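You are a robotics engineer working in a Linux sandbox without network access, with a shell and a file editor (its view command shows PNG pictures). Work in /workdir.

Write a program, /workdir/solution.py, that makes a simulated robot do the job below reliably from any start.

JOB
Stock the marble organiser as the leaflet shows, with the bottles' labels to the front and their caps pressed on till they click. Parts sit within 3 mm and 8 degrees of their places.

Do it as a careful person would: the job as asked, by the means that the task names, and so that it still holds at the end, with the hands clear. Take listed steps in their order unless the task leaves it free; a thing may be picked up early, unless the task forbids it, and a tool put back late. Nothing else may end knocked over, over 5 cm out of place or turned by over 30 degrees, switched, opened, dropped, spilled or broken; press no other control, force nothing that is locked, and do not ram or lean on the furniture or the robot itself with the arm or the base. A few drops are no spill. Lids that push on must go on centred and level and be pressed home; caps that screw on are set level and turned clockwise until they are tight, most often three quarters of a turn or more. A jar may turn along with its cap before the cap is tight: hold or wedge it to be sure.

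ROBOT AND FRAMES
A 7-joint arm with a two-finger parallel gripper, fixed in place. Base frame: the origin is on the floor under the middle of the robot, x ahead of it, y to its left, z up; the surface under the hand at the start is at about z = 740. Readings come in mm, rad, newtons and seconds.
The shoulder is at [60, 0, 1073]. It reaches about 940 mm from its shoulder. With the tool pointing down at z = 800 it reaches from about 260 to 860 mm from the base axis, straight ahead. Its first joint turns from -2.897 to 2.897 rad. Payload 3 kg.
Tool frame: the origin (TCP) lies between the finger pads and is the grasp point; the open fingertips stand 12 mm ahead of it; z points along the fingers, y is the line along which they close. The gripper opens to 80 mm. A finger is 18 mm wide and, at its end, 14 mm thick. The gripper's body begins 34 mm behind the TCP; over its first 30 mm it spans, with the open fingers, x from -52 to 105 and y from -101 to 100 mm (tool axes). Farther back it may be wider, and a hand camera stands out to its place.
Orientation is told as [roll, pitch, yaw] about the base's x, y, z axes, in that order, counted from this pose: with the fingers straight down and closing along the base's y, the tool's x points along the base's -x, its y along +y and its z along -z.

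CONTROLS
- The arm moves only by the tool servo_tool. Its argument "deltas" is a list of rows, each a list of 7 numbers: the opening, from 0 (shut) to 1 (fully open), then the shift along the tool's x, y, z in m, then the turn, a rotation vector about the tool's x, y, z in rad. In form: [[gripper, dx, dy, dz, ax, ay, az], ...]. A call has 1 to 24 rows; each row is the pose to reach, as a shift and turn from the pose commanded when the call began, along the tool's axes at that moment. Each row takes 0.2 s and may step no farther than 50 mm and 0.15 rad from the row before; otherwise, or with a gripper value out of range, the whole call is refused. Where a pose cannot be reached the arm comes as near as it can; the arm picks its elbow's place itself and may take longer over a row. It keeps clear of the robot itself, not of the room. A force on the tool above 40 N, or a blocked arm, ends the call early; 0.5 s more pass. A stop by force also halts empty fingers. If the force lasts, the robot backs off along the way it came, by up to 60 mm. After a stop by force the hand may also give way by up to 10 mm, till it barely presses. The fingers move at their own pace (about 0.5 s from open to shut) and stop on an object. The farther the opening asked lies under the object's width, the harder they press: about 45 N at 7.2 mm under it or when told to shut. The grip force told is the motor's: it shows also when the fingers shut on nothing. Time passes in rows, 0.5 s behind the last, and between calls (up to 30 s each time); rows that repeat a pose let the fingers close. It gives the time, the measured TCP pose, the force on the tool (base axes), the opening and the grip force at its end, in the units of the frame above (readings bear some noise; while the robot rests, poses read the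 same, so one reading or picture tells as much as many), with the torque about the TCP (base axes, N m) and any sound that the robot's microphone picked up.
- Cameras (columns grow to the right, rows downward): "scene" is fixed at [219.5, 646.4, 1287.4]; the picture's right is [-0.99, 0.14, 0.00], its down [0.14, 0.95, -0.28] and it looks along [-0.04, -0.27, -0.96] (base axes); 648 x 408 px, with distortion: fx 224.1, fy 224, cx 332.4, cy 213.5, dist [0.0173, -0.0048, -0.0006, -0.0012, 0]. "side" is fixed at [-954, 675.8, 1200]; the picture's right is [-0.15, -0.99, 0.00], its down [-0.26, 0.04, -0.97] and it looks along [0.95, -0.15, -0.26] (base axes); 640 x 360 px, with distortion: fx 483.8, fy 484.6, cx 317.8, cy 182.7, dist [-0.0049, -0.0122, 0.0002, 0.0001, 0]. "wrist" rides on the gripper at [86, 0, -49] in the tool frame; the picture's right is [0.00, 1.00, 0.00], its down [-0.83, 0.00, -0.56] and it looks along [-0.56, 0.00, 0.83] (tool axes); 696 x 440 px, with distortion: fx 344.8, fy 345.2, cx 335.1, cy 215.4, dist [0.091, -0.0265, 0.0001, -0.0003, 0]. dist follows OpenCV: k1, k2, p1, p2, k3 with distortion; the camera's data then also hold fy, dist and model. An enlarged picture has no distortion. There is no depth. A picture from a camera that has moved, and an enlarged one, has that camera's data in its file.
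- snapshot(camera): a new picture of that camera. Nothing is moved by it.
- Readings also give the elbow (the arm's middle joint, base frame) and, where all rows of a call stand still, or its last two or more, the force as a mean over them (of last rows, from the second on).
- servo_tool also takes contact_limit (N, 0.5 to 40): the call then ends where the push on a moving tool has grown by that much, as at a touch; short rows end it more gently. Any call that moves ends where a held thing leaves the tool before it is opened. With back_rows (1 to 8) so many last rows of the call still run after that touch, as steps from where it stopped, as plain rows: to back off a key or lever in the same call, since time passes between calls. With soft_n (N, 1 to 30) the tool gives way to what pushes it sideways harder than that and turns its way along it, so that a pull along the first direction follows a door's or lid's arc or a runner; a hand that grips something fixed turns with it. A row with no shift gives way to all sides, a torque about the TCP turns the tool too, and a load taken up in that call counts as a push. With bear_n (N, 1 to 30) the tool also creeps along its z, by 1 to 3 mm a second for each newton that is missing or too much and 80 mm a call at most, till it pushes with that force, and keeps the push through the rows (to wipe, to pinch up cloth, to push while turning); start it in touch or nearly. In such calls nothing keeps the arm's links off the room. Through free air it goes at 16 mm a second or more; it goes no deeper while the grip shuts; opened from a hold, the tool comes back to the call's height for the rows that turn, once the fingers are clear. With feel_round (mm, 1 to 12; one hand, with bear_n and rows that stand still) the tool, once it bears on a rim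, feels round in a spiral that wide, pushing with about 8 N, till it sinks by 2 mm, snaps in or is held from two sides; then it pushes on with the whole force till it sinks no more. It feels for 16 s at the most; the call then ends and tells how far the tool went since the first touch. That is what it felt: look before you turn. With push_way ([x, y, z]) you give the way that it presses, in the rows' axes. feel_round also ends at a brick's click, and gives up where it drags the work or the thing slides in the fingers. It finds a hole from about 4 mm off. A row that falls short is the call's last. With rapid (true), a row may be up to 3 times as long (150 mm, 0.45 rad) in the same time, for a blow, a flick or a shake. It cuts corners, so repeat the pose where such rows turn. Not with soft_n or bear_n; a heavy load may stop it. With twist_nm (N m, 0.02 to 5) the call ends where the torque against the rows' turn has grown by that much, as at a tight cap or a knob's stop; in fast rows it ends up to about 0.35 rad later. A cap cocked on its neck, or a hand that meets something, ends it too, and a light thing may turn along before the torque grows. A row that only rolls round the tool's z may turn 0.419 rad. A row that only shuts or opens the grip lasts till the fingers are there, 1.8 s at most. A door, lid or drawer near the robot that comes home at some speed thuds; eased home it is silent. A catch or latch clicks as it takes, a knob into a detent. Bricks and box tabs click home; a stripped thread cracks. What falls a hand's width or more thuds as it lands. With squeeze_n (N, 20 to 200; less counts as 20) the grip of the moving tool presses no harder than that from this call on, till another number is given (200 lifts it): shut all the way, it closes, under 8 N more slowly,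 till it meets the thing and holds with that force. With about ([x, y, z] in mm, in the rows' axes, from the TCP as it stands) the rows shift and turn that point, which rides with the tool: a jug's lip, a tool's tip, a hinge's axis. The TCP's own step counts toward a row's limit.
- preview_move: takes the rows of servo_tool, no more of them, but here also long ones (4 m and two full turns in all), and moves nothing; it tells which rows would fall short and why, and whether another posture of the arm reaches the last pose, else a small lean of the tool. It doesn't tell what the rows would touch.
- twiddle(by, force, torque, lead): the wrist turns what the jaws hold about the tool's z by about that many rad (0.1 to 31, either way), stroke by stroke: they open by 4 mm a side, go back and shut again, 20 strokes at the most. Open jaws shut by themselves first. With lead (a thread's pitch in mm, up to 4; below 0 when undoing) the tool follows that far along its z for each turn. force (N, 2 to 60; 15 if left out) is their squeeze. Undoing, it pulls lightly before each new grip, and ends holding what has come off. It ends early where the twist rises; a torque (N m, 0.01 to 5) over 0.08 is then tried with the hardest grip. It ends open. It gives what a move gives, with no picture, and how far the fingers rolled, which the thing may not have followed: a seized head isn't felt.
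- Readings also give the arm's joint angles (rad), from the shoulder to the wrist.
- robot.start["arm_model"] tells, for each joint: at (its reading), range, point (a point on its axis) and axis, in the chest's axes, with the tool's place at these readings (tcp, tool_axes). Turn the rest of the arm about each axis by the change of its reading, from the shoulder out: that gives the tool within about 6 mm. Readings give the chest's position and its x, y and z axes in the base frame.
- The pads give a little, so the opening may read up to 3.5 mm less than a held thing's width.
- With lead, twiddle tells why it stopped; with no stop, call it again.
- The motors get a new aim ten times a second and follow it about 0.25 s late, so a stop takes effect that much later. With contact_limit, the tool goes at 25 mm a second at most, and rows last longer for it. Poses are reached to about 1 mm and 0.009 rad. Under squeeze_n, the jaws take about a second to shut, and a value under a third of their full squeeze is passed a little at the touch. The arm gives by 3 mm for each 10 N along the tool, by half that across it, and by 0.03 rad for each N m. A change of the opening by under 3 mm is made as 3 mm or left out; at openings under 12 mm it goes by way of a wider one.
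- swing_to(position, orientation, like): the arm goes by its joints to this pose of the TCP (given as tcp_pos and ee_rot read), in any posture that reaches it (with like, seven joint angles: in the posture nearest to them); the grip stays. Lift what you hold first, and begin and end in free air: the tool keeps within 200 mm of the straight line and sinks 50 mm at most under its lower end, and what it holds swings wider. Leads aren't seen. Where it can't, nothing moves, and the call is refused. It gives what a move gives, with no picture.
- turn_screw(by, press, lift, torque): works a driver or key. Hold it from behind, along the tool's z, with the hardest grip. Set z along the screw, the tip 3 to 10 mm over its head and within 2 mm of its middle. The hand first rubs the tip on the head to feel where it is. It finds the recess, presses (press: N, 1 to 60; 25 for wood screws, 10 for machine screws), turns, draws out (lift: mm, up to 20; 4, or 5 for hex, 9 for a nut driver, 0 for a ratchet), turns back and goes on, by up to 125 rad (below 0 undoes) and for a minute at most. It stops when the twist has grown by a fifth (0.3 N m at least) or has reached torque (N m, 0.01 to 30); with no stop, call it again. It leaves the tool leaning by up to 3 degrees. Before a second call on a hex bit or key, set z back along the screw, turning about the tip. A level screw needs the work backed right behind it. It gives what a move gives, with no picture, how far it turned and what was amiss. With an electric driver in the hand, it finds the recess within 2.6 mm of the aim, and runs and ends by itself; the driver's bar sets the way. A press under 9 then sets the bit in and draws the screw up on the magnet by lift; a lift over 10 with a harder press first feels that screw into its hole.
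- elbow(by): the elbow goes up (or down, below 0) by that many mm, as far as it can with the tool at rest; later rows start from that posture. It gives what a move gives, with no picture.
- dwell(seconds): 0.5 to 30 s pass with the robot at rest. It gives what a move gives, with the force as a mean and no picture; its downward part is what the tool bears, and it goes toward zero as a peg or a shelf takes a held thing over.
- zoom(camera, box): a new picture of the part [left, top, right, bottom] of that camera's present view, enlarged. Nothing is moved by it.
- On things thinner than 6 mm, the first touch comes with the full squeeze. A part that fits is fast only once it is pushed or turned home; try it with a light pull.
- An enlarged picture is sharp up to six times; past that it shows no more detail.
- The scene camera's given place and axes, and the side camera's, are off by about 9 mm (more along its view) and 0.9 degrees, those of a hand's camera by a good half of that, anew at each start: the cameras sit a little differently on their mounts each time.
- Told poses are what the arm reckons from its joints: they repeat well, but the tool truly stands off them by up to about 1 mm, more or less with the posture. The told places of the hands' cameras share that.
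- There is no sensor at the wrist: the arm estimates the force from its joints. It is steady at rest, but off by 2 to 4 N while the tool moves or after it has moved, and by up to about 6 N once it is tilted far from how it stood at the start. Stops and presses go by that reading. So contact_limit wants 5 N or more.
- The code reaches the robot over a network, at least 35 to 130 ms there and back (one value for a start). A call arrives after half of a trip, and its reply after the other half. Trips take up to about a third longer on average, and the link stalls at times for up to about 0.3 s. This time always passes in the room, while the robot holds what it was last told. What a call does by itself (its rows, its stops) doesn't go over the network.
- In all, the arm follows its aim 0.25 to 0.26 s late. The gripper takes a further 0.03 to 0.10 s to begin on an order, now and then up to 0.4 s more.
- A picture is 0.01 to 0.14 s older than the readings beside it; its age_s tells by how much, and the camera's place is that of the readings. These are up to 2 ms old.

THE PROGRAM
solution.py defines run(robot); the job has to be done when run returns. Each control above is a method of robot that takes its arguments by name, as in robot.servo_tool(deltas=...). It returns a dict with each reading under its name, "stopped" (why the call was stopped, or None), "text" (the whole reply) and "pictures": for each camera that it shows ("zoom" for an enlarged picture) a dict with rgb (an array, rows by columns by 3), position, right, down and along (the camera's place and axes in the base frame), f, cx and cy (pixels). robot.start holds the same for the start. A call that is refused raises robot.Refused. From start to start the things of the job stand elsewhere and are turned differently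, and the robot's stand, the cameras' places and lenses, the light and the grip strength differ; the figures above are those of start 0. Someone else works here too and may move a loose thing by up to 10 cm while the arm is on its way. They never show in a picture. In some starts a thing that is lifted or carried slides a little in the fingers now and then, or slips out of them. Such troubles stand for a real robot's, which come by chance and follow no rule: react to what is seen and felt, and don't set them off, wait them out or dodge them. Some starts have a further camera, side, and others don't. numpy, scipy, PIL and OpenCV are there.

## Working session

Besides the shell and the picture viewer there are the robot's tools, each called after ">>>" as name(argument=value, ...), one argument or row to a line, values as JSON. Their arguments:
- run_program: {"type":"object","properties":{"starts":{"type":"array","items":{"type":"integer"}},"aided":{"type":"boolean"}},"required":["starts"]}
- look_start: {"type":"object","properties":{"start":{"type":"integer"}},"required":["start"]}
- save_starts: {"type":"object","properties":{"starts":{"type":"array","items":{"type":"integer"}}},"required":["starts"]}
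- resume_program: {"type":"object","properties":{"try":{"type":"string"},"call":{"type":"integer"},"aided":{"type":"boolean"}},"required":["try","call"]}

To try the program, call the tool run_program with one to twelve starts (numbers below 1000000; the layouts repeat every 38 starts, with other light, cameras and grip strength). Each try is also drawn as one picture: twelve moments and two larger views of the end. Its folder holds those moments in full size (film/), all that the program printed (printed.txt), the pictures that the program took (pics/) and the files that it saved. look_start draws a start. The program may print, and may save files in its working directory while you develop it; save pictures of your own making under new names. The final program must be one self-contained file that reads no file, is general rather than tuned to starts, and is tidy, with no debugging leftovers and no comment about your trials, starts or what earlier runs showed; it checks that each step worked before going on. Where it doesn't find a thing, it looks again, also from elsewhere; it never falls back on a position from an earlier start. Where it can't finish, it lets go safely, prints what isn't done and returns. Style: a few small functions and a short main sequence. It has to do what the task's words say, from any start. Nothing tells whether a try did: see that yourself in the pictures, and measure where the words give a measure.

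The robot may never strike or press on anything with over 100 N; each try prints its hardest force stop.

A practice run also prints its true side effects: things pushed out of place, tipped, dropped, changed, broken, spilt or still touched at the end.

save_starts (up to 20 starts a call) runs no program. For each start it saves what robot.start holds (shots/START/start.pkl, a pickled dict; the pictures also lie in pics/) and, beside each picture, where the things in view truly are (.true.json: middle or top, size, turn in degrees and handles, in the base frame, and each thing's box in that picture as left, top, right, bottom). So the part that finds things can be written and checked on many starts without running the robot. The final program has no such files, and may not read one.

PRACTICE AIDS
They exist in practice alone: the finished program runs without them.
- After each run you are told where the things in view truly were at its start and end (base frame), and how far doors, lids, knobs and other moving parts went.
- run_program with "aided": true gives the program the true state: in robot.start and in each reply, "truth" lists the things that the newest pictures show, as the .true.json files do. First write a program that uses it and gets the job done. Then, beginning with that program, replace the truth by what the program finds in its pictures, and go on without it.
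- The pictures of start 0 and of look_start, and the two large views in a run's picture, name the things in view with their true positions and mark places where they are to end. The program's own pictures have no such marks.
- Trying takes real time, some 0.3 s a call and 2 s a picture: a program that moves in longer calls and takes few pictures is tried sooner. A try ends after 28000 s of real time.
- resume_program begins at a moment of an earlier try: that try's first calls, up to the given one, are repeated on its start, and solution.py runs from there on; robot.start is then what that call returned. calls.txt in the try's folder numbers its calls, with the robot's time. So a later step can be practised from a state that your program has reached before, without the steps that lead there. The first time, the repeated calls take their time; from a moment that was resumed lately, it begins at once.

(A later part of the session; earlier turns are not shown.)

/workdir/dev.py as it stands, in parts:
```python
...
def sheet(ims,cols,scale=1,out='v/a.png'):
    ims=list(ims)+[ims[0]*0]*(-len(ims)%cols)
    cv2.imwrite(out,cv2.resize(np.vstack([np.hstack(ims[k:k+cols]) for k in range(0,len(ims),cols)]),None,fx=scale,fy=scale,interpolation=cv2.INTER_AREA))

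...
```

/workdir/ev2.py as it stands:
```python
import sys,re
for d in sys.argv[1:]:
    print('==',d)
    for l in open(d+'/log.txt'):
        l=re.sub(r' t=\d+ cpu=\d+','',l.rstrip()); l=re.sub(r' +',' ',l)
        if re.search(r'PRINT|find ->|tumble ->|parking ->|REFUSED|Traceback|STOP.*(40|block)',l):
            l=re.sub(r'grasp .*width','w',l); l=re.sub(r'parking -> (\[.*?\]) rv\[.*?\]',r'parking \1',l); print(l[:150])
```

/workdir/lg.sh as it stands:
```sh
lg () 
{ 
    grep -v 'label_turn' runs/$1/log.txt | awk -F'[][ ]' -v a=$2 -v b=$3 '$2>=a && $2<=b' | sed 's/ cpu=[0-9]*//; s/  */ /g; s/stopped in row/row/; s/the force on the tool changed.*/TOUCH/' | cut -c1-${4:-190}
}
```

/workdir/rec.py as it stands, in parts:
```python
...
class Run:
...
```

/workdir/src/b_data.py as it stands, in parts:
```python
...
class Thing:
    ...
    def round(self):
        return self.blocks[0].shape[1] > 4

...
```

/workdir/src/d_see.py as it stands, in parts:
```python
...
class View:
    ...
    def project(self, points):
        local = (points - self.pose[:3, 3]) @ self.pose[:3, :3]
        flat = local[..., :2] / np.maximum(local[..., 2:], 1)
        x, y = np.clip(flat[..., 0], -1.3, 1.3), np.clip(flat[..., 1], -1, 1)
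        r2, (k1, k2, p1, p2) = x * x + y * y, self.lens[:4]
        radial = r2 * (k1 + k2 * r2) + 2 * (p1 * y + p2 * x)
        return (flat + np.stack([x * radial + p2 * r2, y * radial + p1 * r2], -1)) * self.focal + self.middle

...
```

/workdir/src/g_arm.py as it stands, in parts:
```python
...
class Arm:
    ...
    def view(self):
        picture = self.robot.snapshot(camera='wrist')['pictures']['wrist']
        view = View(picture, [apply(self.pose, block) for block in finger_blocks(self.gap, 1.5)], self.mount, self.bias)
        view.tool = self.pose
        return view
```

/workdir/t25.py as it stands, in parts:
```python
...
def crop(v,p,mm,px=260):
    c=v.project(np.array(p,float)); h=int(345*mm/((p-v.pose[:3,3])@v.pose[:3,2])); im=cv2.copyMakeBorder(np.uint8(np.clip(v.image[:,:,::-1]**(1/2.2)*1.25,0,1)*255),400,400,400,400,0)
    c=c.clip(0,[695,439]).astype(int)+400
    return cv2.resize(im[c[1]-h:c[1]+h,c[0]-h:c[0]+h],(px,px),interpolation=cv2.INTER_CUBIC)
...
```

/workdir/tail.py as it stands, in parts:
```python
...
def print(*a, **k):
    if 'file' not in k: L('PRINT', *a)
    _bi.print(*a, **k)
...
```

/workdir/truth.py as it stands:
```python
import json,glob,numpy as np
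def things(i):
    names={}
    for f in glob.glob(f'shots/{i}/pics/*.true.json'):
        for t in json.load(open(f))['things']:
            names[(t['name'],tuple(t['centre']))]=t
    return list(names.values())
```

```bash
cd /workdir && python3 ev2.py runs/021_start2 | cut -c1-120 | grep -v 'tumble ->' | head -150
```

```text
== runs/021_start2
[67] PRINT shampoo bottle: DROPPED on purpose
[85] find -> shampoo bottle mid [558.5 233.9 754.2] tilt 91 low -0 TRUE off [-0.5 -1.1 0.2] tilt 90
[117] find -> cap LOST
[124] parking [603. 435.3 754. ] tilt 90 tool tilt 24
[149] find -> shampoo bottle mid [578.6 458.6 754.1] tilt 90 low -0 TRUE off [ 0.6 -0.4 0.1] tilt 90
[181] find -> cap LOST
[188] parking [609.9 439.7 738.5] tilt 0 tool tilt 60
[213] find -> shampoo bottle mid [609.5 440. 772.9] tilt 0 low 1 TRUE off [ 0.5 0. -1.1] tilt 0
[245] find -> cap LOST
[255] find -> card LOST
[286] PRINT conditioner bottle: DROPPED on purpose
[304] find -> conditioner bottle mid [478.8 110. 771.9] tilt 89 low 18 TRUE off [-0.2 0. -0.1] tilt 89
[328] find -> cap LOST
[335] parking [324.9 379.7 738.5] tilt 0 tool tilt 60
[362] find -> conditioner bottle mid [324.9 379. 773.5] tilt 0 low 1 TRUE off [-0.1 0. -0.5] tilt 0
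[394] find -> cap LOST
[426] PRINT bath gel bottle: DROPPED on purpose
[444] find -> bath gel bottle mid [411. 378.2 754. ] tilt 90 low -0 TRUE off [ 0. -0.8 -0. ] tilt 90
[468] find -> cap LOST
[475] parking [578.3 422. 740. ] tilt 6 tool tilt 36
[500] find -> bath gel bottle mid [579.2 422.3 773.4] tilt 0 low 1 TRUE off [ 0.2 -0.7 -0.6] tilt 0
[532] find -> cap LOST
[562] PRINT lotion bottle: DROPPED on purpose
[580] find -> lotion bottle mid [518. 107.6 791.2] tilt 0 low 19 TRUE off [ 0. -0.4 -0.8] tilt 0
[634] PRINT cap: DROPPED on purpose
[652] find -> cap mid [464.1 243.5 747.6] tilt 178 low -0
[659] parking [458.6 237.3 755.6] tilt 111 tool tilt 45
[685] find -> cap mid [450.9 215.8 748.5] tilt 179 low 1
[692] parking [364. 234.6 754.4] tilt 105 tool tilt 45
[716] find -> cap mid [369.8 234.1 751.2] tilt 87 low 0
[723] parking [382.6 230.5 742.8] tilt 18 tool tilt 42
[749] find -> cap mid [384.2 229.8 747.2] tilt 1 low -0
[786] PRINT cap: DROPPED on purpose
[804] find -> cap mid [797.6 641.9 777.1] tilt 90 low 26
[804] PRINT cap: there is no room to grip it
[822] find -> cap LOST
[854] find -> cap LOST
[862] find -> cap LOST
[923] find -> cap LOST
[931] find -> cap LOST
[931] PRINT cap: it is not to be seen
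[965] find -> cap LOST
[974] PRINT cap: DROPPED on purpose
[992] find -> cap mid [484.4 289.8 747.5] tilt 6 low -1
[1024] find -> cap LOST
[1085] find -> cap LOST
[1085] PRINT cap: it is not to be seen
[1119] find -> cap LOST
[1119] PRINT cap: it is not to be seen
[1153] find -> cap LOST
[1153] PRINT cap: it is not to be seen
[1187] find -> cap LOST
[1187] PRINT cap: it is not to be seen
[1221] find -> cap LOST
[1221] PRINT cap: it is not to be seen
[1255] find -> cap LOST
[1265] find -> card LOST
[1265] PRINT cap: it is not to be seen
[1299] find -> cap LOST
[1299] PRINT cap: it is not to be seen
[1333] find -> cap LOST
[1333] PRINT cap: it is not to be seen
[1367] find -> cap LOST
[1377] find -> card LOST
[1377] PRINT cap: it is not to be seen
[1411] find -> cap LOST
[1411] PRINT cap: it is not to be seen
[1445] find -> cap LOST
[1445] PRINT cap: it is not to be seen
[1479] find -> cap LOST
[1489] find -> card LOST
[1489] PRINT cap: it is not to be seen
[1500] PRINT glass: DROPPED on purpose
[1519] find -> glass mid [ 731.7 -288.2 767.3] tilt 90 low 0 TRUE off [ 0.7 -0.2 0.3] tilt 90
[1551] find -> cap LOST
[1561] find -> shower cap mid [ 639.4 -397.6 749. ] tilt 90 low -0 TRUE off [ 0.4 0.4 -0. ] tilt 90
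[1569] parking [ 670. -175.3 739.2] tilt 0 tool tilt 42
[1595] find -> glass mid [ 669.4 -175.8 779. ] tilt 180 low 0 TRUE off [-0.6 0.2 0. ] tilt 180
[1627] find -> cap LOST
[1637] find -> shower cap mid [ 639.7 -397.5 748.9] tilt 90 low -0 TRUE off [ 0.7 0.5 -0.1] tilt 90
[1641] PRINT glass: things have moved
[1659] find -> glass mid [ 669.7 -175.7 778.7] tilt 180 low 0 TRUE off [-0.3 0.3 -0.3] tilt 180
[1691] find -> cap LOST
[1701] find -> shower cap mid [ 639.4 -397.6 749. ] tilt 90 low 0 TRUE off [ 0.4 0.4 -0. ] tilt 90
[1709] find -> card LOST
[1716] parking [421.3 231.4 774.8] tilt 96 tool tilt 54
[1743] find -> glass mid [384.7 245.2 766.4] tilt 89 low -1 TRUE off [ 0.7 0.2 -0.6] tilt 90
[1775] find -> cap mid [733.1 221.5 753. ] tilt 69 low 0
[1785] find -> shower cap mid [ 639.5 -397.5 748.7] tilt 90 low -0 TRUE off [ 0.5 0.5 -0.3] tilt 90
[1794] parking [414.9 229.7 739.2] tilt 0 tool tilt 30
[1820] find -> glass mid [415.9 229.4 778.9] tilt 0 low 1 TRUE off [-0.1 -0.6 -0.1] tilt 0
[1850] PRINT glass: DROPPED on purpose
[1868] find -> glass mid [ 665.5 -243.9 766.7] tilt 91 low -1 TRUE off [-0.5 -0.9 -0.3] tilt 90
[1876] parking [460.1 250.1 750.2] tilt 24 tool tilt 54
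[1903] find -> glass mid [475.6 244.7 778.5] tilt 0 low 1 TRUE off [-0.4 -0.3 -0.5] tilt 0
[1934] PRINT dental kit: DROPPED on purpose
[1952] find -> dental kit mid [661.1 124. 756.7] tilt 1 low -0 TRUE off [ 0.1 0. -0.3] tilt 0
[1984] find -> cap LOST
[1994] find -> shower cap mid [ 639.3 -397.6 748.9] tilt 90 low -0 TRUE off [ 0.3 0.4 -0.1] tilt 90
[2027] PRINT comb: DROPPED on purpose
[2045] find -> comb mid [513.3 137.9 773.1] tilt 90 low -0 TRUE off [ 0.3 -0.1 0.1] tilt 90
[2077] find -> cap LOST
[2087] find -> shower cap mid [ 639.6 -397.4 748.8] tilt 90 low -0 TRUE off [ 0.6 0.6 -0.2] tilt 90
[2095] find -> card LOST
[2103] parking [554.8 286.2 814.8] tilt 90 tool tilt 72
[2129] find -> comb mid [535.5 289.8 815.2] tilt 90 low 0 TRUE off [ 0.5 -0.2 0.2] tilt 90
[2161] find -> cap LOST
[2171] find -> shower cap mid [ 639.5 -397.6 748.8] tilt 90 low -0 TRUE off [ 0.5 0.4 -0.2] tilt 90
[2176] PRINT comb: things have moved
[2197] find -> comb mid [546.1 384.9 746.6] tilt 91 low -1 TRUE off [ 0.1 -0.1 -0.4] tilt 90
[2229] find -> cap LOST
[2237] find -> shower cap mid [ 639.4 -397.8 749. ] tilt 90 low 0 TRUE off [0.4 0.2 0. ] tilt 90
[2246] parking [584.8 383.2 814.8] tilt 90 tool tilt 66
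[2272] find -> comb mid [564.9 380.4 815.1] tilt 90 low 0 TRUE off [-0.1 0.4 0.1] tilt 90
[2304] find -> cap LOST
[2314] find -> shower cap mid [ 639.5 -397.4 749.1] tilt 90 low 0 TRUE off [0.5 0.6 0.1] tilt 90
[2322] find -> card LOST
[2331] parking [579.9 379.7 739.7] tilt 0 tool tilt 48
[2357] find -> comb mid [580.5 379.3 759.3] tilt 0 low -0 TRUE off [-0.5 0.3 -0.7] tilt 0
[2389] find -> cap LOST
[2399] find -> shower cap mid [ 639.5 -397.7 748.7] tilt 90 low -0 TRUE off [ 0.5 0.3 -0.3] tilt 90
[2429] parking [ 640. -370.3 739.7] tilt 0 tool tilt 60
[2454] find -> shower cap mid [ 640.3 -369.8 765.6] tilt 0 low -0 TRUE off [ 0.3 0.2 -0.4] tilt 0
[2486] find -> cap LOST
[2495] PRINT shower cap: DROPPED on purpose
[2513] find -> shower cap mid [ 619.4 -202.3 765.5] tilt 0 low -0 TRUE off [ 0.4 -0.3 -0.5] tilt 0
[2545] find -> cap LOST
[2571] PRINT sewing kit: things have moved
[2590] find -> sewing kit mid [ 399.7 -326.8 762.3] tilt 0 low 1 TRUE off [-0.3 0.2 0.3] tilt 0
[2622] find -> cap LOST
[2633] PRINT sewing kit: DROPPED on purpose
[2651] find -> sewing kit mid [ 437.8 -300.9 748.9] tilt 89 low -0 TRUE off [-0.2 0.1 -0.1] tilt 90
[2683] find -> cap LOST
[2690] parking [ 612.6 -413.1 741.1] tilt 9 tool tilt 57
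[2714] find -> sewing kit mid [ 612.9 -412.7 761.7] tilt 0 low 0 TRUE off [-0.1 -0.7 -0.3] tilt 0
[2746] find -> cap LOST
[2775] PRINT card: the fingers closed to 0.0 mm
[2794] find -> card LOST
[2826] find -> cap LOST
[2857] PRINT cotton pad jar: DROPPED on purpose
[2875] find -> cotton pad jar mid [ 461.1 -295.6 762. ] tilt 1 low 1 TRUE off [ 0.1 0.4 -0. ] tilt 0
[2907] find -> cap LOST
[2938] PRINT bath salts jar: DROPPED on purpose
[2948] find -> bath salts jar LOST
[2980] find -> cap LOST
[2980] find -> bath salts jar LOST
[2980] PRINT bath salts jar: it is not to be seen
[3014] find -> cap LOST
[3014] find -> bath salts jar LOST
```

```bash
cd /workdir && . ./lg.sh; lg 021_start1 2250 2262 260; ls runs/021_start1/pics | awk -F_ '$1>=2250 && $1<=2262'; cat rec.py; cat dev.py | head -40
```

```text
[2250 t=5023] snapshot wrist
[2250 t=5023] any_way_up -> comb n=8 s=0.77 mid [275.1 685.9 759.8] tilt 179 low -1 TRUE off [ 0.1 -0.1 -0.2] tilt 0
[2250 t=5023] find -> comb mid [275.1 685.9 759.5] tilt 1 low -1 TRUE off [ 0.1 -0.1 -0.5] tilt 0
[2250 t=5023] choose -> staged=False grasp [ 0. 0. 34.] rpy[0. 0. 0.] open 30 target [-76. -25.5 7.8] rv[ 0. -6.3 179.9]
[2250 t=5023] TAKE comb
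[2251 t=5030] servo 1 {'squeeze_n': 20} [275. 721.1 889.6] [ 0.1 0. -90.1] F [ 0.7 -1.5 -1.8] gap 29.8 0.0 
[2252 t=5034] swing 0 [274.8 685.6 833.8] [ -0.7 0.4 160.1] F [-0.5 -0.9 -1.1] gap 29.8 0.1 
[2253 t=5034] snapshot wrist
[2253 t=5034] align#178 comb n=1 s=0.86 d=[-0.2 0.6 -0. ] rv[-0. -0. -0.4] -> [275.1 686.7 739.5] rv[ -0.5 -0.9 159.7]
[2254 t=5037] servo 13 {'contact_limit': 7} [274.2 686.9 773.5] [ -0.7 0.4 159.7] F [ 0.4 -0.5 -2.2] gap 29.8 0.1 
[2255 t=5037] snapshot wrist
[2255 t=5037] align#179 comb n=2 s=0.73 d=[ 0. -0.4 0. ] rv[-0. 0. 0.4] -> [275.1 686.3 739.6] rv[ -0.5 -0.9 160.1]
[2256 t=5039] servo 1 {'squeeze_n': 20} [274.2 686.9 773.8] [ -0.5 0.4 159.7] F [ 0.1 0. -2. ] gap 13.7 18.6 STOP row 1: the force on the tool passed its limit at 155 N (the readings are from after the stop); the commanded pose is now the measured one 
[2257 t=5040] servo 5 [274.5 686.5 834.4] [ -0.6 0.4 159.7] F [ 1.8 -0.3 -2.9] gap 13.7 18.7 
[2257 t=5040] SET_IN comb
[2258 t=5041] servo 3 [274.2 686.4 885.1] [ -0.5 0.4 159.7] F [ 0.4 -0.3 -3.1] gap 13.7 18.6 
[2259 t=5045] servo 15 [370.9 408.4 885. ] [ -4.1 0.1 135.1] F [ 1. 0.8 -3. ] gap 13.7 19.0 
[2260 t=5046] servo 3 [371.5 409. 827.4] [ -4. 0. 135.1] F [-0.9 0.2 -2.5] gap 13.7 18.7 
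[2261 t=5046] snapshot wrist
[2261 t=5046] TRUE in hand comb carton off [-0.5 -0.8 -0.5] tilt 4 yaw 135.0 exp [373.8 410.1 793.2] rv[ -2. -4.7 135. ]
[2261 t=5046] align#180 organiser n=1 s=0.81 d=[-0.3 -0. 0.1] rv[ 0. 0. -0.] -> [444.8 374.7 740.1] rv[ 0. 0. -45.]
[2261 t=5046] SINK
[2262 t=5047] servo 2 [369.5 408. 812.7] [ -4. 0.1 135.1] F [ 1.5 -0.7 -2.7] gap 13.7 18.6 
[2262 t=5047] resid [0.26 0.14 0.71]
2250_wrist.json
2250_wrist.png
2252_wrist.json
2252_wrist.png
2254_wrist.json
2254_wrist.png
2256_wrist.json
2256_wrist.png
2258_wrist.json
2258_wrist.png
2260_wrist.json
2260_wrist.png
from dev import *
import json
class Run:
    def __init__(s,d):
        s.d=d; s.__dict__.update(pickle.load(open(d+'/rec.pkl','rb'))); s.start=int(d.split('start')[1])
        s.rec=[r for r in s.rec if r['camera']=='wrist']
        files=sorted(glob.glob(d+'/pics/*_wrist.json'),key=lambda f:int(f.split('/')[-1].split('_')[0]))[1:]
        for r,f in zip(s.rec,files): r['file']=f
        s.org=pickle.load(open(d+'/end.pkl','rb'))[0][1]
    def view(s,r,colours=False):
        j=json.load(open(r['file'])); j['rgb']=cv2.imread(r['file'][:-4]+'png')[:,:,::-1]
        v=View(j,[apply(r['tool'],b) for b in finger_blocks(r['gap'],1.5)],s.mount,s.bias); v.tool=r['tool']
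        if colours: v.name_colours(s.grey)
        return v
    def things(s,r):
        o,l,st,P=furnish(); T=[o,l,st,*P]
        for t,p in zip(T,r['poses']): t.pose=p
        if r['held'] is not None: T[r['held']].pose=r['tool']@r['hold']
        return T
    def where(s,fn): return [r for r in s.rec if fn in r['stack']]
def truth_of(r,t,within=12):
    tr=r['truth'] or (); tr=tr['things'] if isinstance(tr,dict) else tr
    mid=apply(t.pose,[0,0,t.corners[:,2].max()/2])
    c=[x for x in tr if abs(x['size'][0]-np.ptp(t.corners[:,0]))<2 and norm(x['centre']-mid)<within]
    return c[0] if c else None
def runs(*pats): return [Run(d) for p in pats for d in sorted(glob.glob('runs/'+p))]
def edge_offsets(v,t,others,far=3):
    """model points, and the offset (mm, outward in the picture plane) of the nearest strong edge"""
    p,n=outline(v,t,others); offs=np.arange(-far,far+.1,.5)
    if len(p)<5: return None
    at=v.project(apply(t.pose,p)); s=contrast(v,at,n,offs); k=s.argmax(1).clip(1,len(offs)-2); i=np.arange(len(p))
    a,b,c=s[i,k-1],s[i,k],s[i,k+1]
    return p,n,offs[k]+.25*(c-a)/np.maximum(2*b-a-c,1e-3),(b>8)&(b>=a)&(b>=c)
def fit_shape(insts,make,x,spread,iters=3,far=3):
    """insts: (thing, views, others); make(thing,*x) sets its blocks"""
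    x=np.array(x,float)
    for it in range(iters):
        H=np.eye(len(x))*.5; g=np.zeros(len(x)); cnt=0; ss=[]
        for t,V,O in insts:
            make(t,*x)
            if any(spread): align(t,V,O,spread,(3,3))
            J=[];R=[]
            for v in V:
                make(t,*x); e=edge_offsets(v,t,O,far)
                if e is None: continue
                p,n,o,ok=e; at=v.project(apply(t.pose,p)); cols=[]
                c0=t.corners.copy(); tree=np.vstack([c0]+([t.marks[0]] if t.marks is not None else []))
                for j in range(len(x)):
                    make(t,*(x+np.eye(len(x))[j]*.01)); c1=np.vstack([t.corners]+([t.marks[0]] if t.marks is not None else []))
                    dp=move_of(p,t,tree,c1-tree); cols.append(((v.project(apply(t.pose,p+dp))-at)*n).sum(1)*100)
                for j in np.flatnonzero(spread):
                    cols.append(((v.project(apply(t.pose@nudge(np.eye(6)[j]*1e-3),p))-at)*n).sum(1)*1e3)
                J.append(np.array(cols).T[ok]); R.append(o[ok])
            if not J: continue
            J=np.vstack(J);R=np.hstack(R); w=1/(1+(R/.8)**2); A=J.T*w@J; b=J.T*w@R; m=len(x); ss.append(R)
            if len(b)>m:
                K=A[:m,m:]@inv(A[m:,m:]+np.eye(len(b)-m)*1e-3); H+=A[:m,:m]-K@A[m:,:m]; g+=b[:m]-K@b[m:]
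            else: H+=A; g+=b
        x+=np.linalg.solve(H,g)
    for t,V,O in insts: make(t,*x)
    return x,np.median(abs(np.hstack(ss)))
def move_of(p,t,tree,dc):
    # displacement of edge points: that of the straight edge they lie on (nearest pair of corners)
    segs=[];k=0
    for b in t.blocks:
        n=b.shape[1]; i=np.arange(n)
        segs+=[np.c_[k+i,k+(i+1)%n],np.c_[k+n+i,k+n+(i+1)%n],np.c_[k+i,k+n+i]]; k+=2*n
    if len(tree)>k: segs.append(np.c_[np.arange(k,len(tree)),np.arange(k,len(tree))])
    S=np.vstack(segs); a,b=tree[S[:,0]],tree[S[:,1]]; d=b-a
    u=(((p[:,None]-a)*d).sum(2)/((d*d).sum(1)+1e-9)).clip(0,1); j=norm(p[:,None]-a-u[...,None]*d,axis=2).argmin(1); u=u[np.arange(len(p)),j][:,None]
    return dc[S[j,0]]*(1-u)+dc[S[j,1]]*u
import glob,pickle,time,sys
exec(''.join(open(f).read() for f in sorted(glob.glob('src/*.py')) if f[4] in PARTS_) if (PARTS_:='abcde') else '')
from truth import things
np.set_printoptions(precision=2,suppress=True,linewidth=170)
def pose_of(r):
    p=shift(*r['tcp_pos']); p[:3,:3]=Rotation.from_euler('xyz',r['ee_rot']).as_matrix(); return p@DOWN
def fingers_at(tool,gap):
    out=[]
    for s in (-1,1):
        out+=[apply(tool,box(21,17,-10,13.5)+[0,s*(gap/2+7),0]),apply(tool,box(24,30,-36,-6)+[0,s*(gap/2+13.5),0])]
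    return out
def load(d):
    O,pics,start=pickle.load(open(d+'/log.pkl','rb'))
    cam=inv(pose_of(start))@View(start['pictures']['wrist']).told
    return O,[View(p,fingers_at(View(p).told@inv(cam),80)) for p in pics],start,cam
def draw(view,things,scale=1):
    im=cv2.resize(np.uint8(view.image[:,:,::-1]**(1/2.2)*255),None,fx=scale,fy=scale,interpolation=cv2.INTER_CUBIC); im[cv2.resize(view.free,None,fx=scale,fy=scale,interpolation=0)==0]//=2
    for t in things:
        if t.pose is None: continue
        p,n=outline(view,t,things)
        for q in view.project(apply(t.pose,p)): cv2.circle(im,tuple(np.int32(((q+.5)*scale-.5).round())),0 if scale<2 else 1,(0,0,255),-1)
    return im
def sheet(ims,cols,scale=1,out='v/a.png'):
    ims=list(ims)+[ims[0]*0]*(-len(ims)%cols)
    cv2.imwrite(out,cv2.resize(np.vstack([np.hstack(ims[k:k+cols]) for k in range(0,len(ims),cols)]),None,fx=scale,fy=scale,interpolation=cv2.INTER_AREA))

KEY={'shampoo':0,'conditioner':1,'gel':2,'lotion':3,'cap':4,'glass':8,'dental':10,'comb':11,'shower':12,'sewing':13,'card':14,'cotton':15,'salts':16,'bamboo':17,'cork':18}
def true_things(i):
    out={}
    for t in things(i%38):
        w=t['name'].split(); k=[KEY[x] for x in w if x in KEY][0]
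        if k in out: k+=1
        out[k]=furnish()[3][k]; out[k].pose=standing(*t['centre'][:2],TABLE+4*(k==14),np.radians(t['yaw']))
    return out
def calibrated(d):
    O,V,start,cam=load(d); pose,m=pickle.load(open(d+'/cal.pkl','rb'))
    for v in V: v.pose=v.told@m
    grey=table_grey(V[:12],pose)
    for v in V: v.name_colours(grey)
    org=furnish()[0]; org.pose=pose
```

```bash
cd /workdir && grep -H 'passed its limit' runs/*/log.txt | sed 's/ cpu=[0-9]*//; s/  */ /g; s/(the readings.*//; s/STOP stopped in//; s/the force on the tool passed its limit//' | cut -c1-220; grep -c "squeeze_n" runs/*/log.txt | awk -F: '{s+=$2} END {print s}'
```

```text
runs/021_start1/log.txt:[2256 t=5039] servo 1 {'squeeze_n': 20} [274.2 686.9 773.8] [ -0.5 0.4 159.7] F [ 0.1 0. -2. ] gap 13.7 18.6  row 1:  at 155 N 
3581
```

```bash
cd /workdir && python3 - <<'E'
import cv2,numpy as np
d='runs/021_start1/'
a=[cv2.imread(d+f'pics/{n}_wrist.png') for n in (2252,2254,2256,2260)]
cv2.imwrite('v/a.png',np.vstack([np.hstack(a[:2]),np.hstack(a[2:])]))
E
```

```text
(no output)
```

View /workdir/v/a.png

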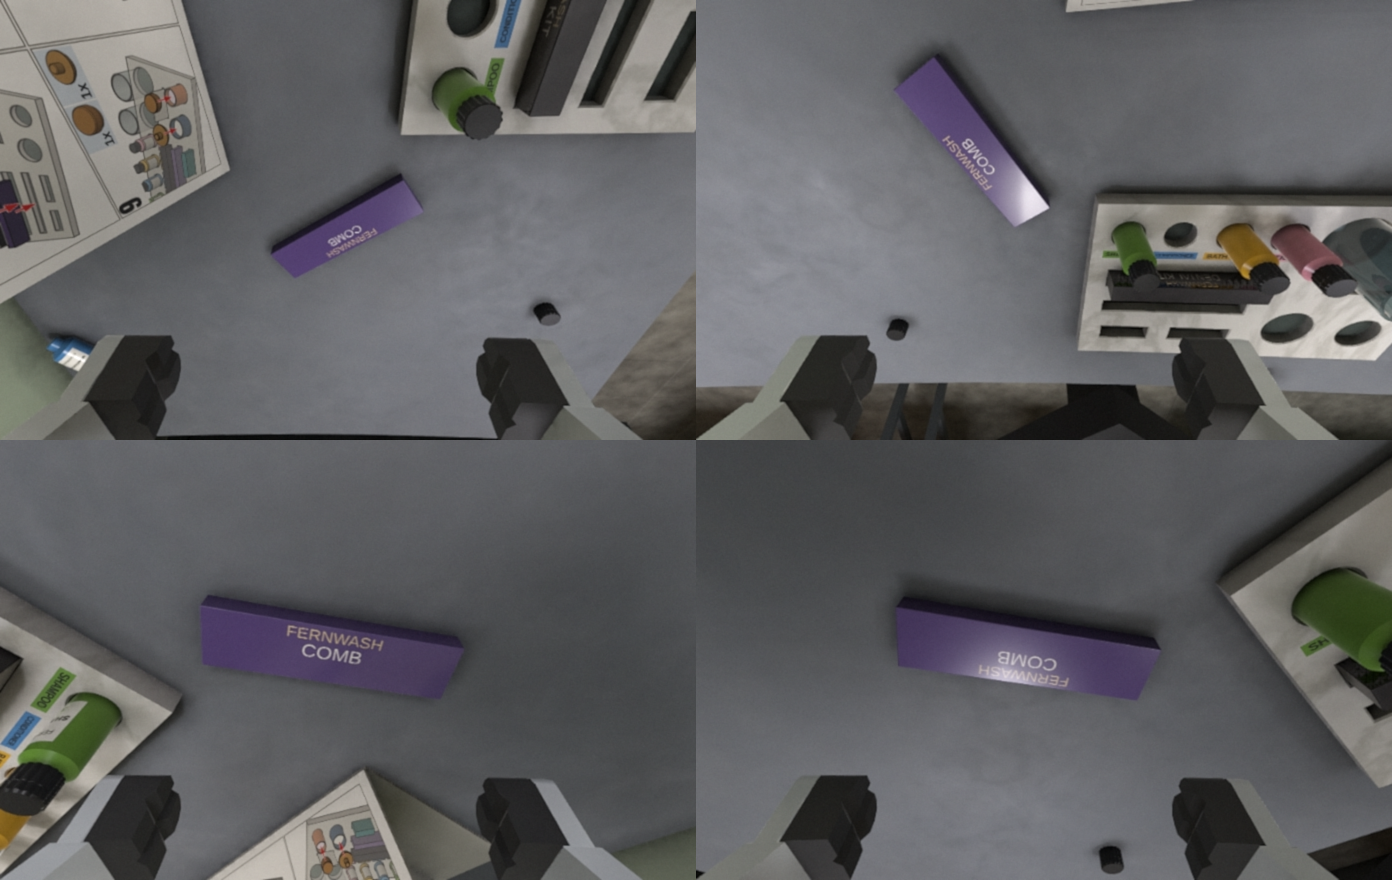

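```bash
cd /workdir && python3 - <<'E'
from rec import *
R=Run('runs/021_start1')
ims=[]
for r in R.rec:
    if r['call'] in (2250,2253,2255,2261):
        ims.append(cv2.imread(r['file'][:-4]+'png'))
        tr=r['truth']; tr=tr['things'] if isinstance(tr,dict) else tr
        for t in tr:
            if 'comb' in t['name']: print(r['call'],t)
sheet(ims,2)
E
. ./lg.sh; lg 021_start1 2225 2232 200
```

```text
2250 {'name': 'comb carton', 'centre': [275.0, 686.0, 760.0], 'size': [150.0, 14.0, 40.0], 'yaw': 160.0, 'tilt': 0, 'foot_top_z': [740.0, 780.0]}
2253 {'name': 'comb carton', 'centre': [275.0, 686.0, 760.0], 'size': [150.0, 14.0, 40.0], 'yaw': 160.0, 'tilt': 0, 'foot_top_z': [740.0, 780.0]}
2255 {'name': 'comb carton', 'centre': [275.0, 686.0, 760.0], 'size': [150.0, 14.0, 40.0], 'yaw': 160.0, 'tilt': 0, 'foot_top_z': [740.0, 780.0]}
2261 {'name': 'comb carton', 'centre': [373.0, 410.0, 814.0], 'size': [150.0, 14.0, 40.0], 'yaw': 135.0, 'tilt': 4, 'foot_top_z': [793.0, 835.0]}
[2225 t=4975] servo 6 [270.9 672.4 914.4] [ 0.2 -41.9 70.3] F [-0.7 1.8 -3.4] gap 13.7 18.6 
[2225 t=4975] PARK
[2225 t=4975] parking -> [275.2 685.6 739.7] rv[ 0. 0. 160.] tilt 0 tool tilt 48
[2226 t=4976] servo 2 [270.9 672.3 934.6] [ 0.2 -41.9 70.3] F [-1.2 2.8 -3.6] gap 13.7 19.0 
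[2227 t=4981] servo 22 [311.6 672.1 934.8] [ 0. 48.1 -19.6] F [ 2. 0.4 -1.2] gap 13.7 17.8 
[2228 t=4983] servo 6 [311.8 672. 816.8] [ 0.1 48.1 -20.1] F [ 1.7 1. -1.4] gap 13.7 18.4 
[2228 t=4983] SINK
[2229 t=4984] servo 2 [311.8 672.2 801.2] [ 0. 48.1 -20.2] F [ 1.1 0.6 -0.7] gap 13.7 19.1 
[2229 t=4984] resid [-0.27 0.2 -0.01]
[2230 t=4985] servo 4 {'contact_limit': 7} [312. 672.3 786.3] [ 0. 48.1 -20.2] F [ 0.6 0.7 -1.1] gap 13.7 19.1 
[2230 t=4985] resid [-0.34 0.49 0.09]
[2231 t=4988] servo 11 {'contact_limit': 6} [312.3 672.3 773.5] [ 0. 48. -20.2] F [-0.3 0.1 3.6] gap 13.7 19.1 
[2231 t=4988] resid [0. 0.52 2.26]
[2231 t=4988] sink -> 2.255319853010519
[2232 t=4989] servo 1 {'squeeze_n': 20} [312.3 672.3 773.5] [ 0. 48. -20.2] F [ 0.5 0.8 -0.9] gap 21.6 0.1 
```

View /workdir/v/a.png

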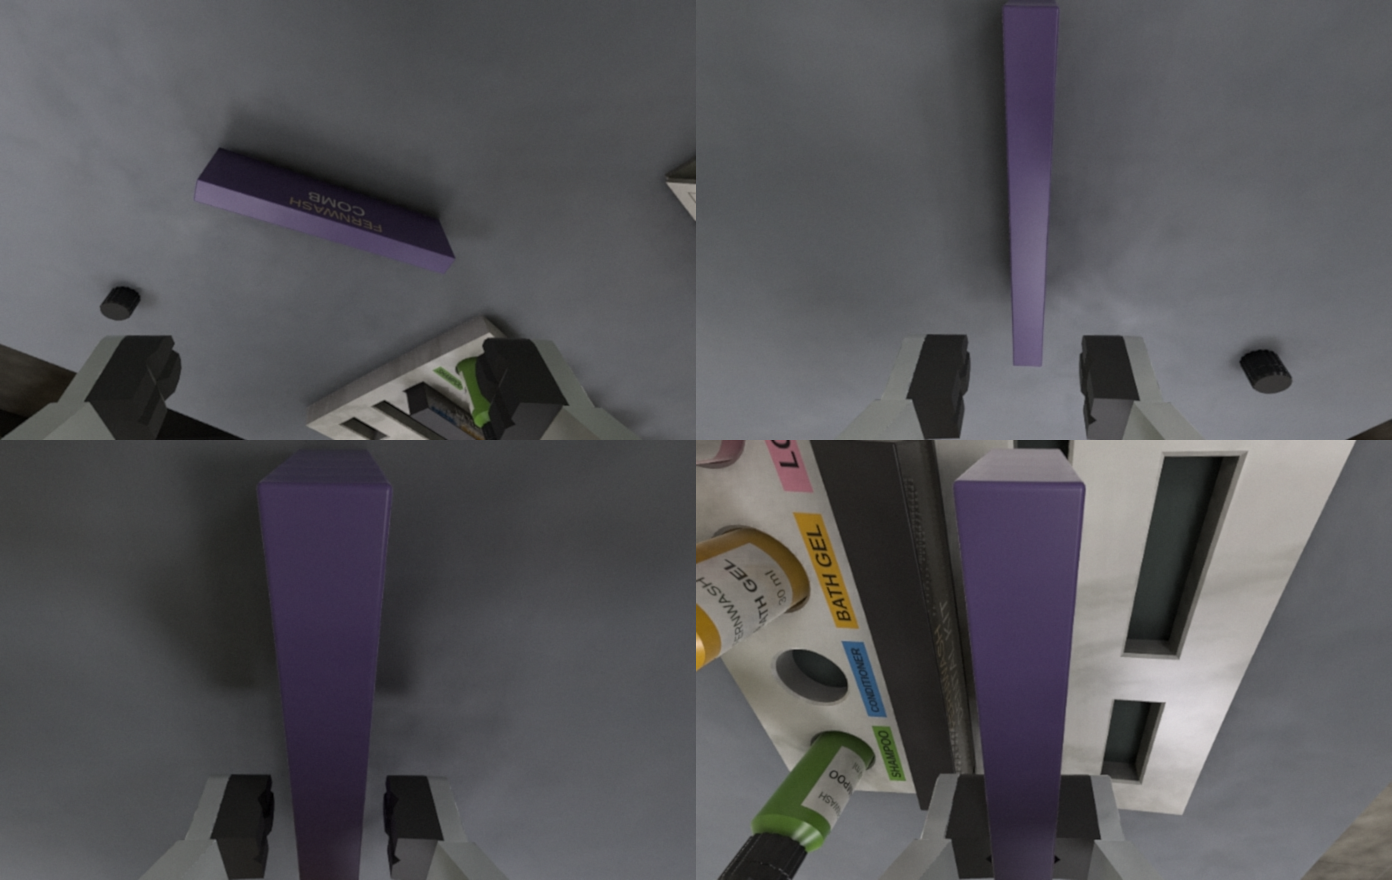

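```bash
cd /workdir && cat t25.py t26.py r26.sh t24.py; . ./lg.sh; lg 021_start1 711 762 170 | grep -v 'swing\|servo\|snapshot'
```

```text
from rec import *
def TR(r):
    tr=r['truth'] or (); return tr['things'] if isinstance(tr,dict) else tr
def cases():
    for R in runs('019_*'):
        L=[r for r in R.rec if 'dropped' in r]
        for i in range(0,len(L),8):
            G=L[i:i+8]; k=G[0]['dropped']; t=R.things(G[0])[k]; c=np.mean([r['tool'][:2,3] for r in G[4:]],0)
            seen=[x for r in G for x in TR(r) if abs(x['size'][0]-np.ptp(t.corners[:,0]))<1.5 and (not t.labelled or t.name.split()[0] in x['name']) and norm(x['centre'][:2]-c)<60]
            yield R,G,k,(seen[-1] if seen else None),c
def crop(v,p,mm,px=260):
    c=v.project(np.array(p,float)); h=int(345*mm/((p-v.pose[:3,3])@v.pose[:3,2])); im=cv2.copyMakeBorder(np.uint8(np.clip(v.image[:,:,::-1]**(1/2.2)*1.25,0,1)*255),400,400,400,400,0)
    c=c.clip(0,[695,439]).astype(int)+400
    return cv2.resize(im[c[1]-h:c[1]+h,c[0]-h:c[0]+h],(px,px),interpolation=cv2.INTER_CUBIC)
if __name__=='__main__':
    ks=eval(sys.argv[1]); mm=int(sys.argv[2]); which=eval(sys.argv[3]); ims=[]
    for R,G,k,x,c in cases():
        if k in ks and (x is None or x['tilt']>int(sys.argv[4])):
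            for j in which:
                im=crop(R.view(G[j]),x['centre'] if x else [*c,750],mm); cv2.putText(im,f"{R.start} k{k} t{x and x['tilt']}",(3,16),0,.55,(0,0,255),2); ims.append(im)
    sheet(ims[:24],6 if len(which)!=4 else 4)
from t25 import *
import dev
DBG=[]; _w=weigh
def w2(part,*a):
    r=_w(part,*a); DBG.append((r[1],round(r[0]/(r[1]-.3+1e-9)),0,r[2])); return r
dev.weigh=w2
ks=eval(sys.argv[1]); ims=[]; only=eval(sys.argv[2]) if len(sys.argv)>2 else None
for R,G,k,x,c in cases():
    if k not in ks or x is None or (only and R.start not in only): continue
    if (R.start,k) in ((1,10),(20,7),(20,9),(4,8)): continue
    if k==17 and 'card' not in x['name']: continue
    T=R.things(G[0]); t=T[k]; V=[R.view(r,True) for r in G]; t.pose=None; DBG.clear(); t0=time.time()
    cs=list(islice(sites(t,V[:4],T),6)); rank=[i for i,p in enumerate(cs) if norm(p[:2,3]-x['centre'][:2])<max(15,t.corners.max()*.6)]
    site=cs[rank[0]] if rank else shift(*(np.array(x['centre'])+[10,-8,0]))
    s,t.pose=any_way_up(t,V,T,site)
    if not t.round: t.pose=print_up(t,V,T)
    msg='NONE' if t.pose is None else f"off {t.middle[:3,3]-x['centre']} tilt {np.degrees(tilt_of(t.pose)):.0f}"
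    ok=t.pose is not None and norm(t.middle[:3,3]-x['centre'])<2.5 and abs(np.degrees(tilt_of(t.pose))-x['tilt'])<5
    ev=[((d[0]-.3)*d[1],d[3]) for d in DBG if isinstance(d,tuple)]; b=max(e[0] for e in ev); msg+=' s%.2f'%max(d[0] for d in DBG if isinstance(d,tuple))+(' margin %.2f'%(max([e[0] for e in ev if e[1][:3,2]@t.pose[:3,2]<0]+[0])/b) if t.pose is not None and t.round else '')
    msg+=f' rank {rank[:1]} {norm(site[:2,3]-x["centre"][:2]):.0f}'
    print('ok ' if ok else 'BAD',R.start,k,t.name,'z',x['centre'][2],'t',x['tilt'],msg,f'{time.time()-t0:.0f}s', '')
    if not ok or len(sys.argv)>3:
        print('     ',' | '.join(f"{d[0]:.2f} {d[1]} c{d[2]:.1f} t{np.degrees(tilt_of(d[3])):.0f} d{norm(apply(d[3],[0,0,t.height/2])-x['centre']):.0f}" for d in DBG if isinstance(d,tuple)))
        for v in V[4:]:
            w=View.__new__(View); w.__dict__.update(v.__dict__); w.image=v.image.copy(); 
            if t.pose is not None:
                for q in v.project(apply(t.pose,outline(v,t,T)[0])).round().astype(int): w.image[q[1],q[0]]=1,0,0
            im=crop(w,x['centre'],max(25,t.corners.max()*.85),230); cv2.putText(im,f"{R.start} k{k} t{x['tilt']}",(3,16),0,.55,(0,0,255),2); ims.append(im)
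if ims: sheet(ims[:48],8,out=f'v/a{ks[0]}.png')
(python3 t26.py "(3,4,5,6,7,8,9,10,11,12)" > v/o1.txt 2>&1 &  python3 t26.py "(13,14,15,16,17,18,19,20,21)" > v/o2.txt 2>&1; wait); cat v/o1.txt v/o2.txt | grep -v '^ok.*bottle' | cut -c1-330; cat v/o1.txt v/o2.txt | cut -c1-3 | sort | uniq -c
from rec import *
import re
ims=[]
for R in runs('018_*'):
    for l in open(R.d+'/log.txt'):
        if 'left the tool' in l and 'STOP' in l:
            c=int(l[1:].split()[0]); L=[r for r in R.rec if r['call']>c][:4]; prev=[r for r in R.rec if r['call']<c][-1]; k=L[0]['part']; T=R.things(L[0]); t=T[k]
            best=None
            for r in [r for r in R.rec if r['call']>c][:16]:
                tr=r['truth']; tr=tr['things'] if isinstance(tr,dict) else tr
                cand=[x for x in tr if abs(x['size'][0]-np.ptp(t.corners[:,0]))<1.5 and (not t.labelled or t.name.split()[0] in x['name'])]
                if cand: x=min(cand,key=lambda x:norm(np.array(x['centre'][:2])-t.pose[:2,3])); best=(r,x); break
            print(R.start,c,t.name,'lost at',re.search(r'\[ *[-\d.]+ +[-\d.]+ +[-\d.]+ *\]',l[20:])[0],best and (best[1]['centre'],best[1]['tilt'],best[1]['yaw']))
            if best and best[1]['tilt']>3 or k==7:
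                r,x=best; v=R.view(r); cpx=v.project(np.array(x['centre'],float)).astype(int); im=cv2.copyMakeBorder(np.uint8(v.image[:,:,::-1]**(1/2.2)*255),200,200,200,200,0)
                im=cv2.resize(im[cpx[1]+100:cpx[1]+300,cpx[0]+100:cpx[0]+300],(400,400),interpolation=cv2.INTER_CUBIC); cv2.putText(im,f'{R.start} {t.name}',(5,20),0,.7,(0,0,255),2); ims.append(im)
sheet(ims,4)
[711 t=1679] any_way_up -> cap n=8 s=0.56 mid [ 69. 692.5 751.1] tilt 96 low -0
[711 t=1679] find -> cap mid [ 69. 692.5 751.1] tilt 96 low -0
[711 t=1679] tumble -> tool tilt 18 grasp [ 8.2 -3.1 9.9] rpy[ -0. 78. -20.6] width 22 open 38
[711 t=1679] TAKE cap
[714 t=1692] align#69 cap n=1 s=0.34 d=[-0.6 -3.6 -0.1] rv[-0. 0. -1.7] -> [ 66.1 696.2 751.8] rv[ 78.3 -82.4 91.8]
[714 t=1692] PRINT cap: things have moved
[714 t=1692] RECOVER cap
[716 t=1695] SEARCH cap
[725 t=1709] FIND cap
[725 t=1709] any_way_up -> cap n=4 s=0.69 mid [ 68.8 691.6 750.9] tilt 87 low -0
[733 t=1727] any_way_up -> cap n=8 s=0.53 mid [ 69.4 690.7 751. ] tilt 172 low 2
[733 t=1727] find -> cap mid [ 69.4 690.7 751. ] tilt 172 low 2
[733 t=1727] tumble -> tool tilt 28 grasp [ 4.9 -1.9 -1.5] rpy[180. 36. 158.4] width 22 open 38
[733 t=1727] TAKE cap
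[736 t=1738] align#70 cap n=1 s=0.28 d=[-1.5 -0.3 -0.1] rv[-0. 0. 4.1] -> [ 67.3 689.5 758.6] rv[-165.7 -55.6 -9.1]
[736 t=1738] PRINT cap: things have moved
[736 t=1738] RECOVER cap
[738 t=1740] SEARCH cap
[747 t=1757] FIND cap
[747 t=1757] any_way_up -> cap n=4 s=0.75 mid [ 69.3 691.5 750.6] tilt 91 low -0
[755 t=1775] any_way_up -> cap n=8 s=0.54 mid [ 68.6 692.3 751.6] tilt 100 low -0
[755 t=1775] find -> cap mid [ 68.6 692.3 751.6] tilt 100 low -0
[755 t=1775] tumble -> tool tilt 16 grasp [ 4.7 -1.6 10.7] rpy[ -0. 84. -18.8] width 22 open 38
[755 t=1775] TAKE cap
[758 t=1788] align#71 cap n=1 s=0.41 d=[ 3.7 -2.2 -0.2] rv[-0. 0. 0.4] -> [ 69.2 697. 752.7] rv[ 88. -79.9 92. ]
[760 t=1791] align#72 cap n=2 s=0.29 d=[-0. -0. -0.] rv[-0. -0. 0.1] -> [ 69.1 697. 752.7] rv[ 88.2 -79.8 92.1]
[760 t=1791] PRINT cap: it has moved
[760 t=1791] RECOVER cap
[762 t=1794] SEARCH cap
```

```bash
cd /workdir && python3 - <<'E'
from t25 import *
R=Run('runs/021_start1')
ims=[]
for r in R.rec:
    if 696<=r['call']<=790:
        v=R.view(r); p=[69,692,751]
        c=v.project(np.array(p,float))
        if 0<c[0]<696 and 0<c[1]<440:
            w=v; 
            q=c.round().astype(int); w.image[q[1],q[0]]=1,0,0
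            im=crop(w,p,24,200); cv2.putText(im,str(r['call']),(3,16),0,.55,(0,0,255),2); ims.append(im)
sheet(ims[:35],7)
E
```

```text
(no output)
```

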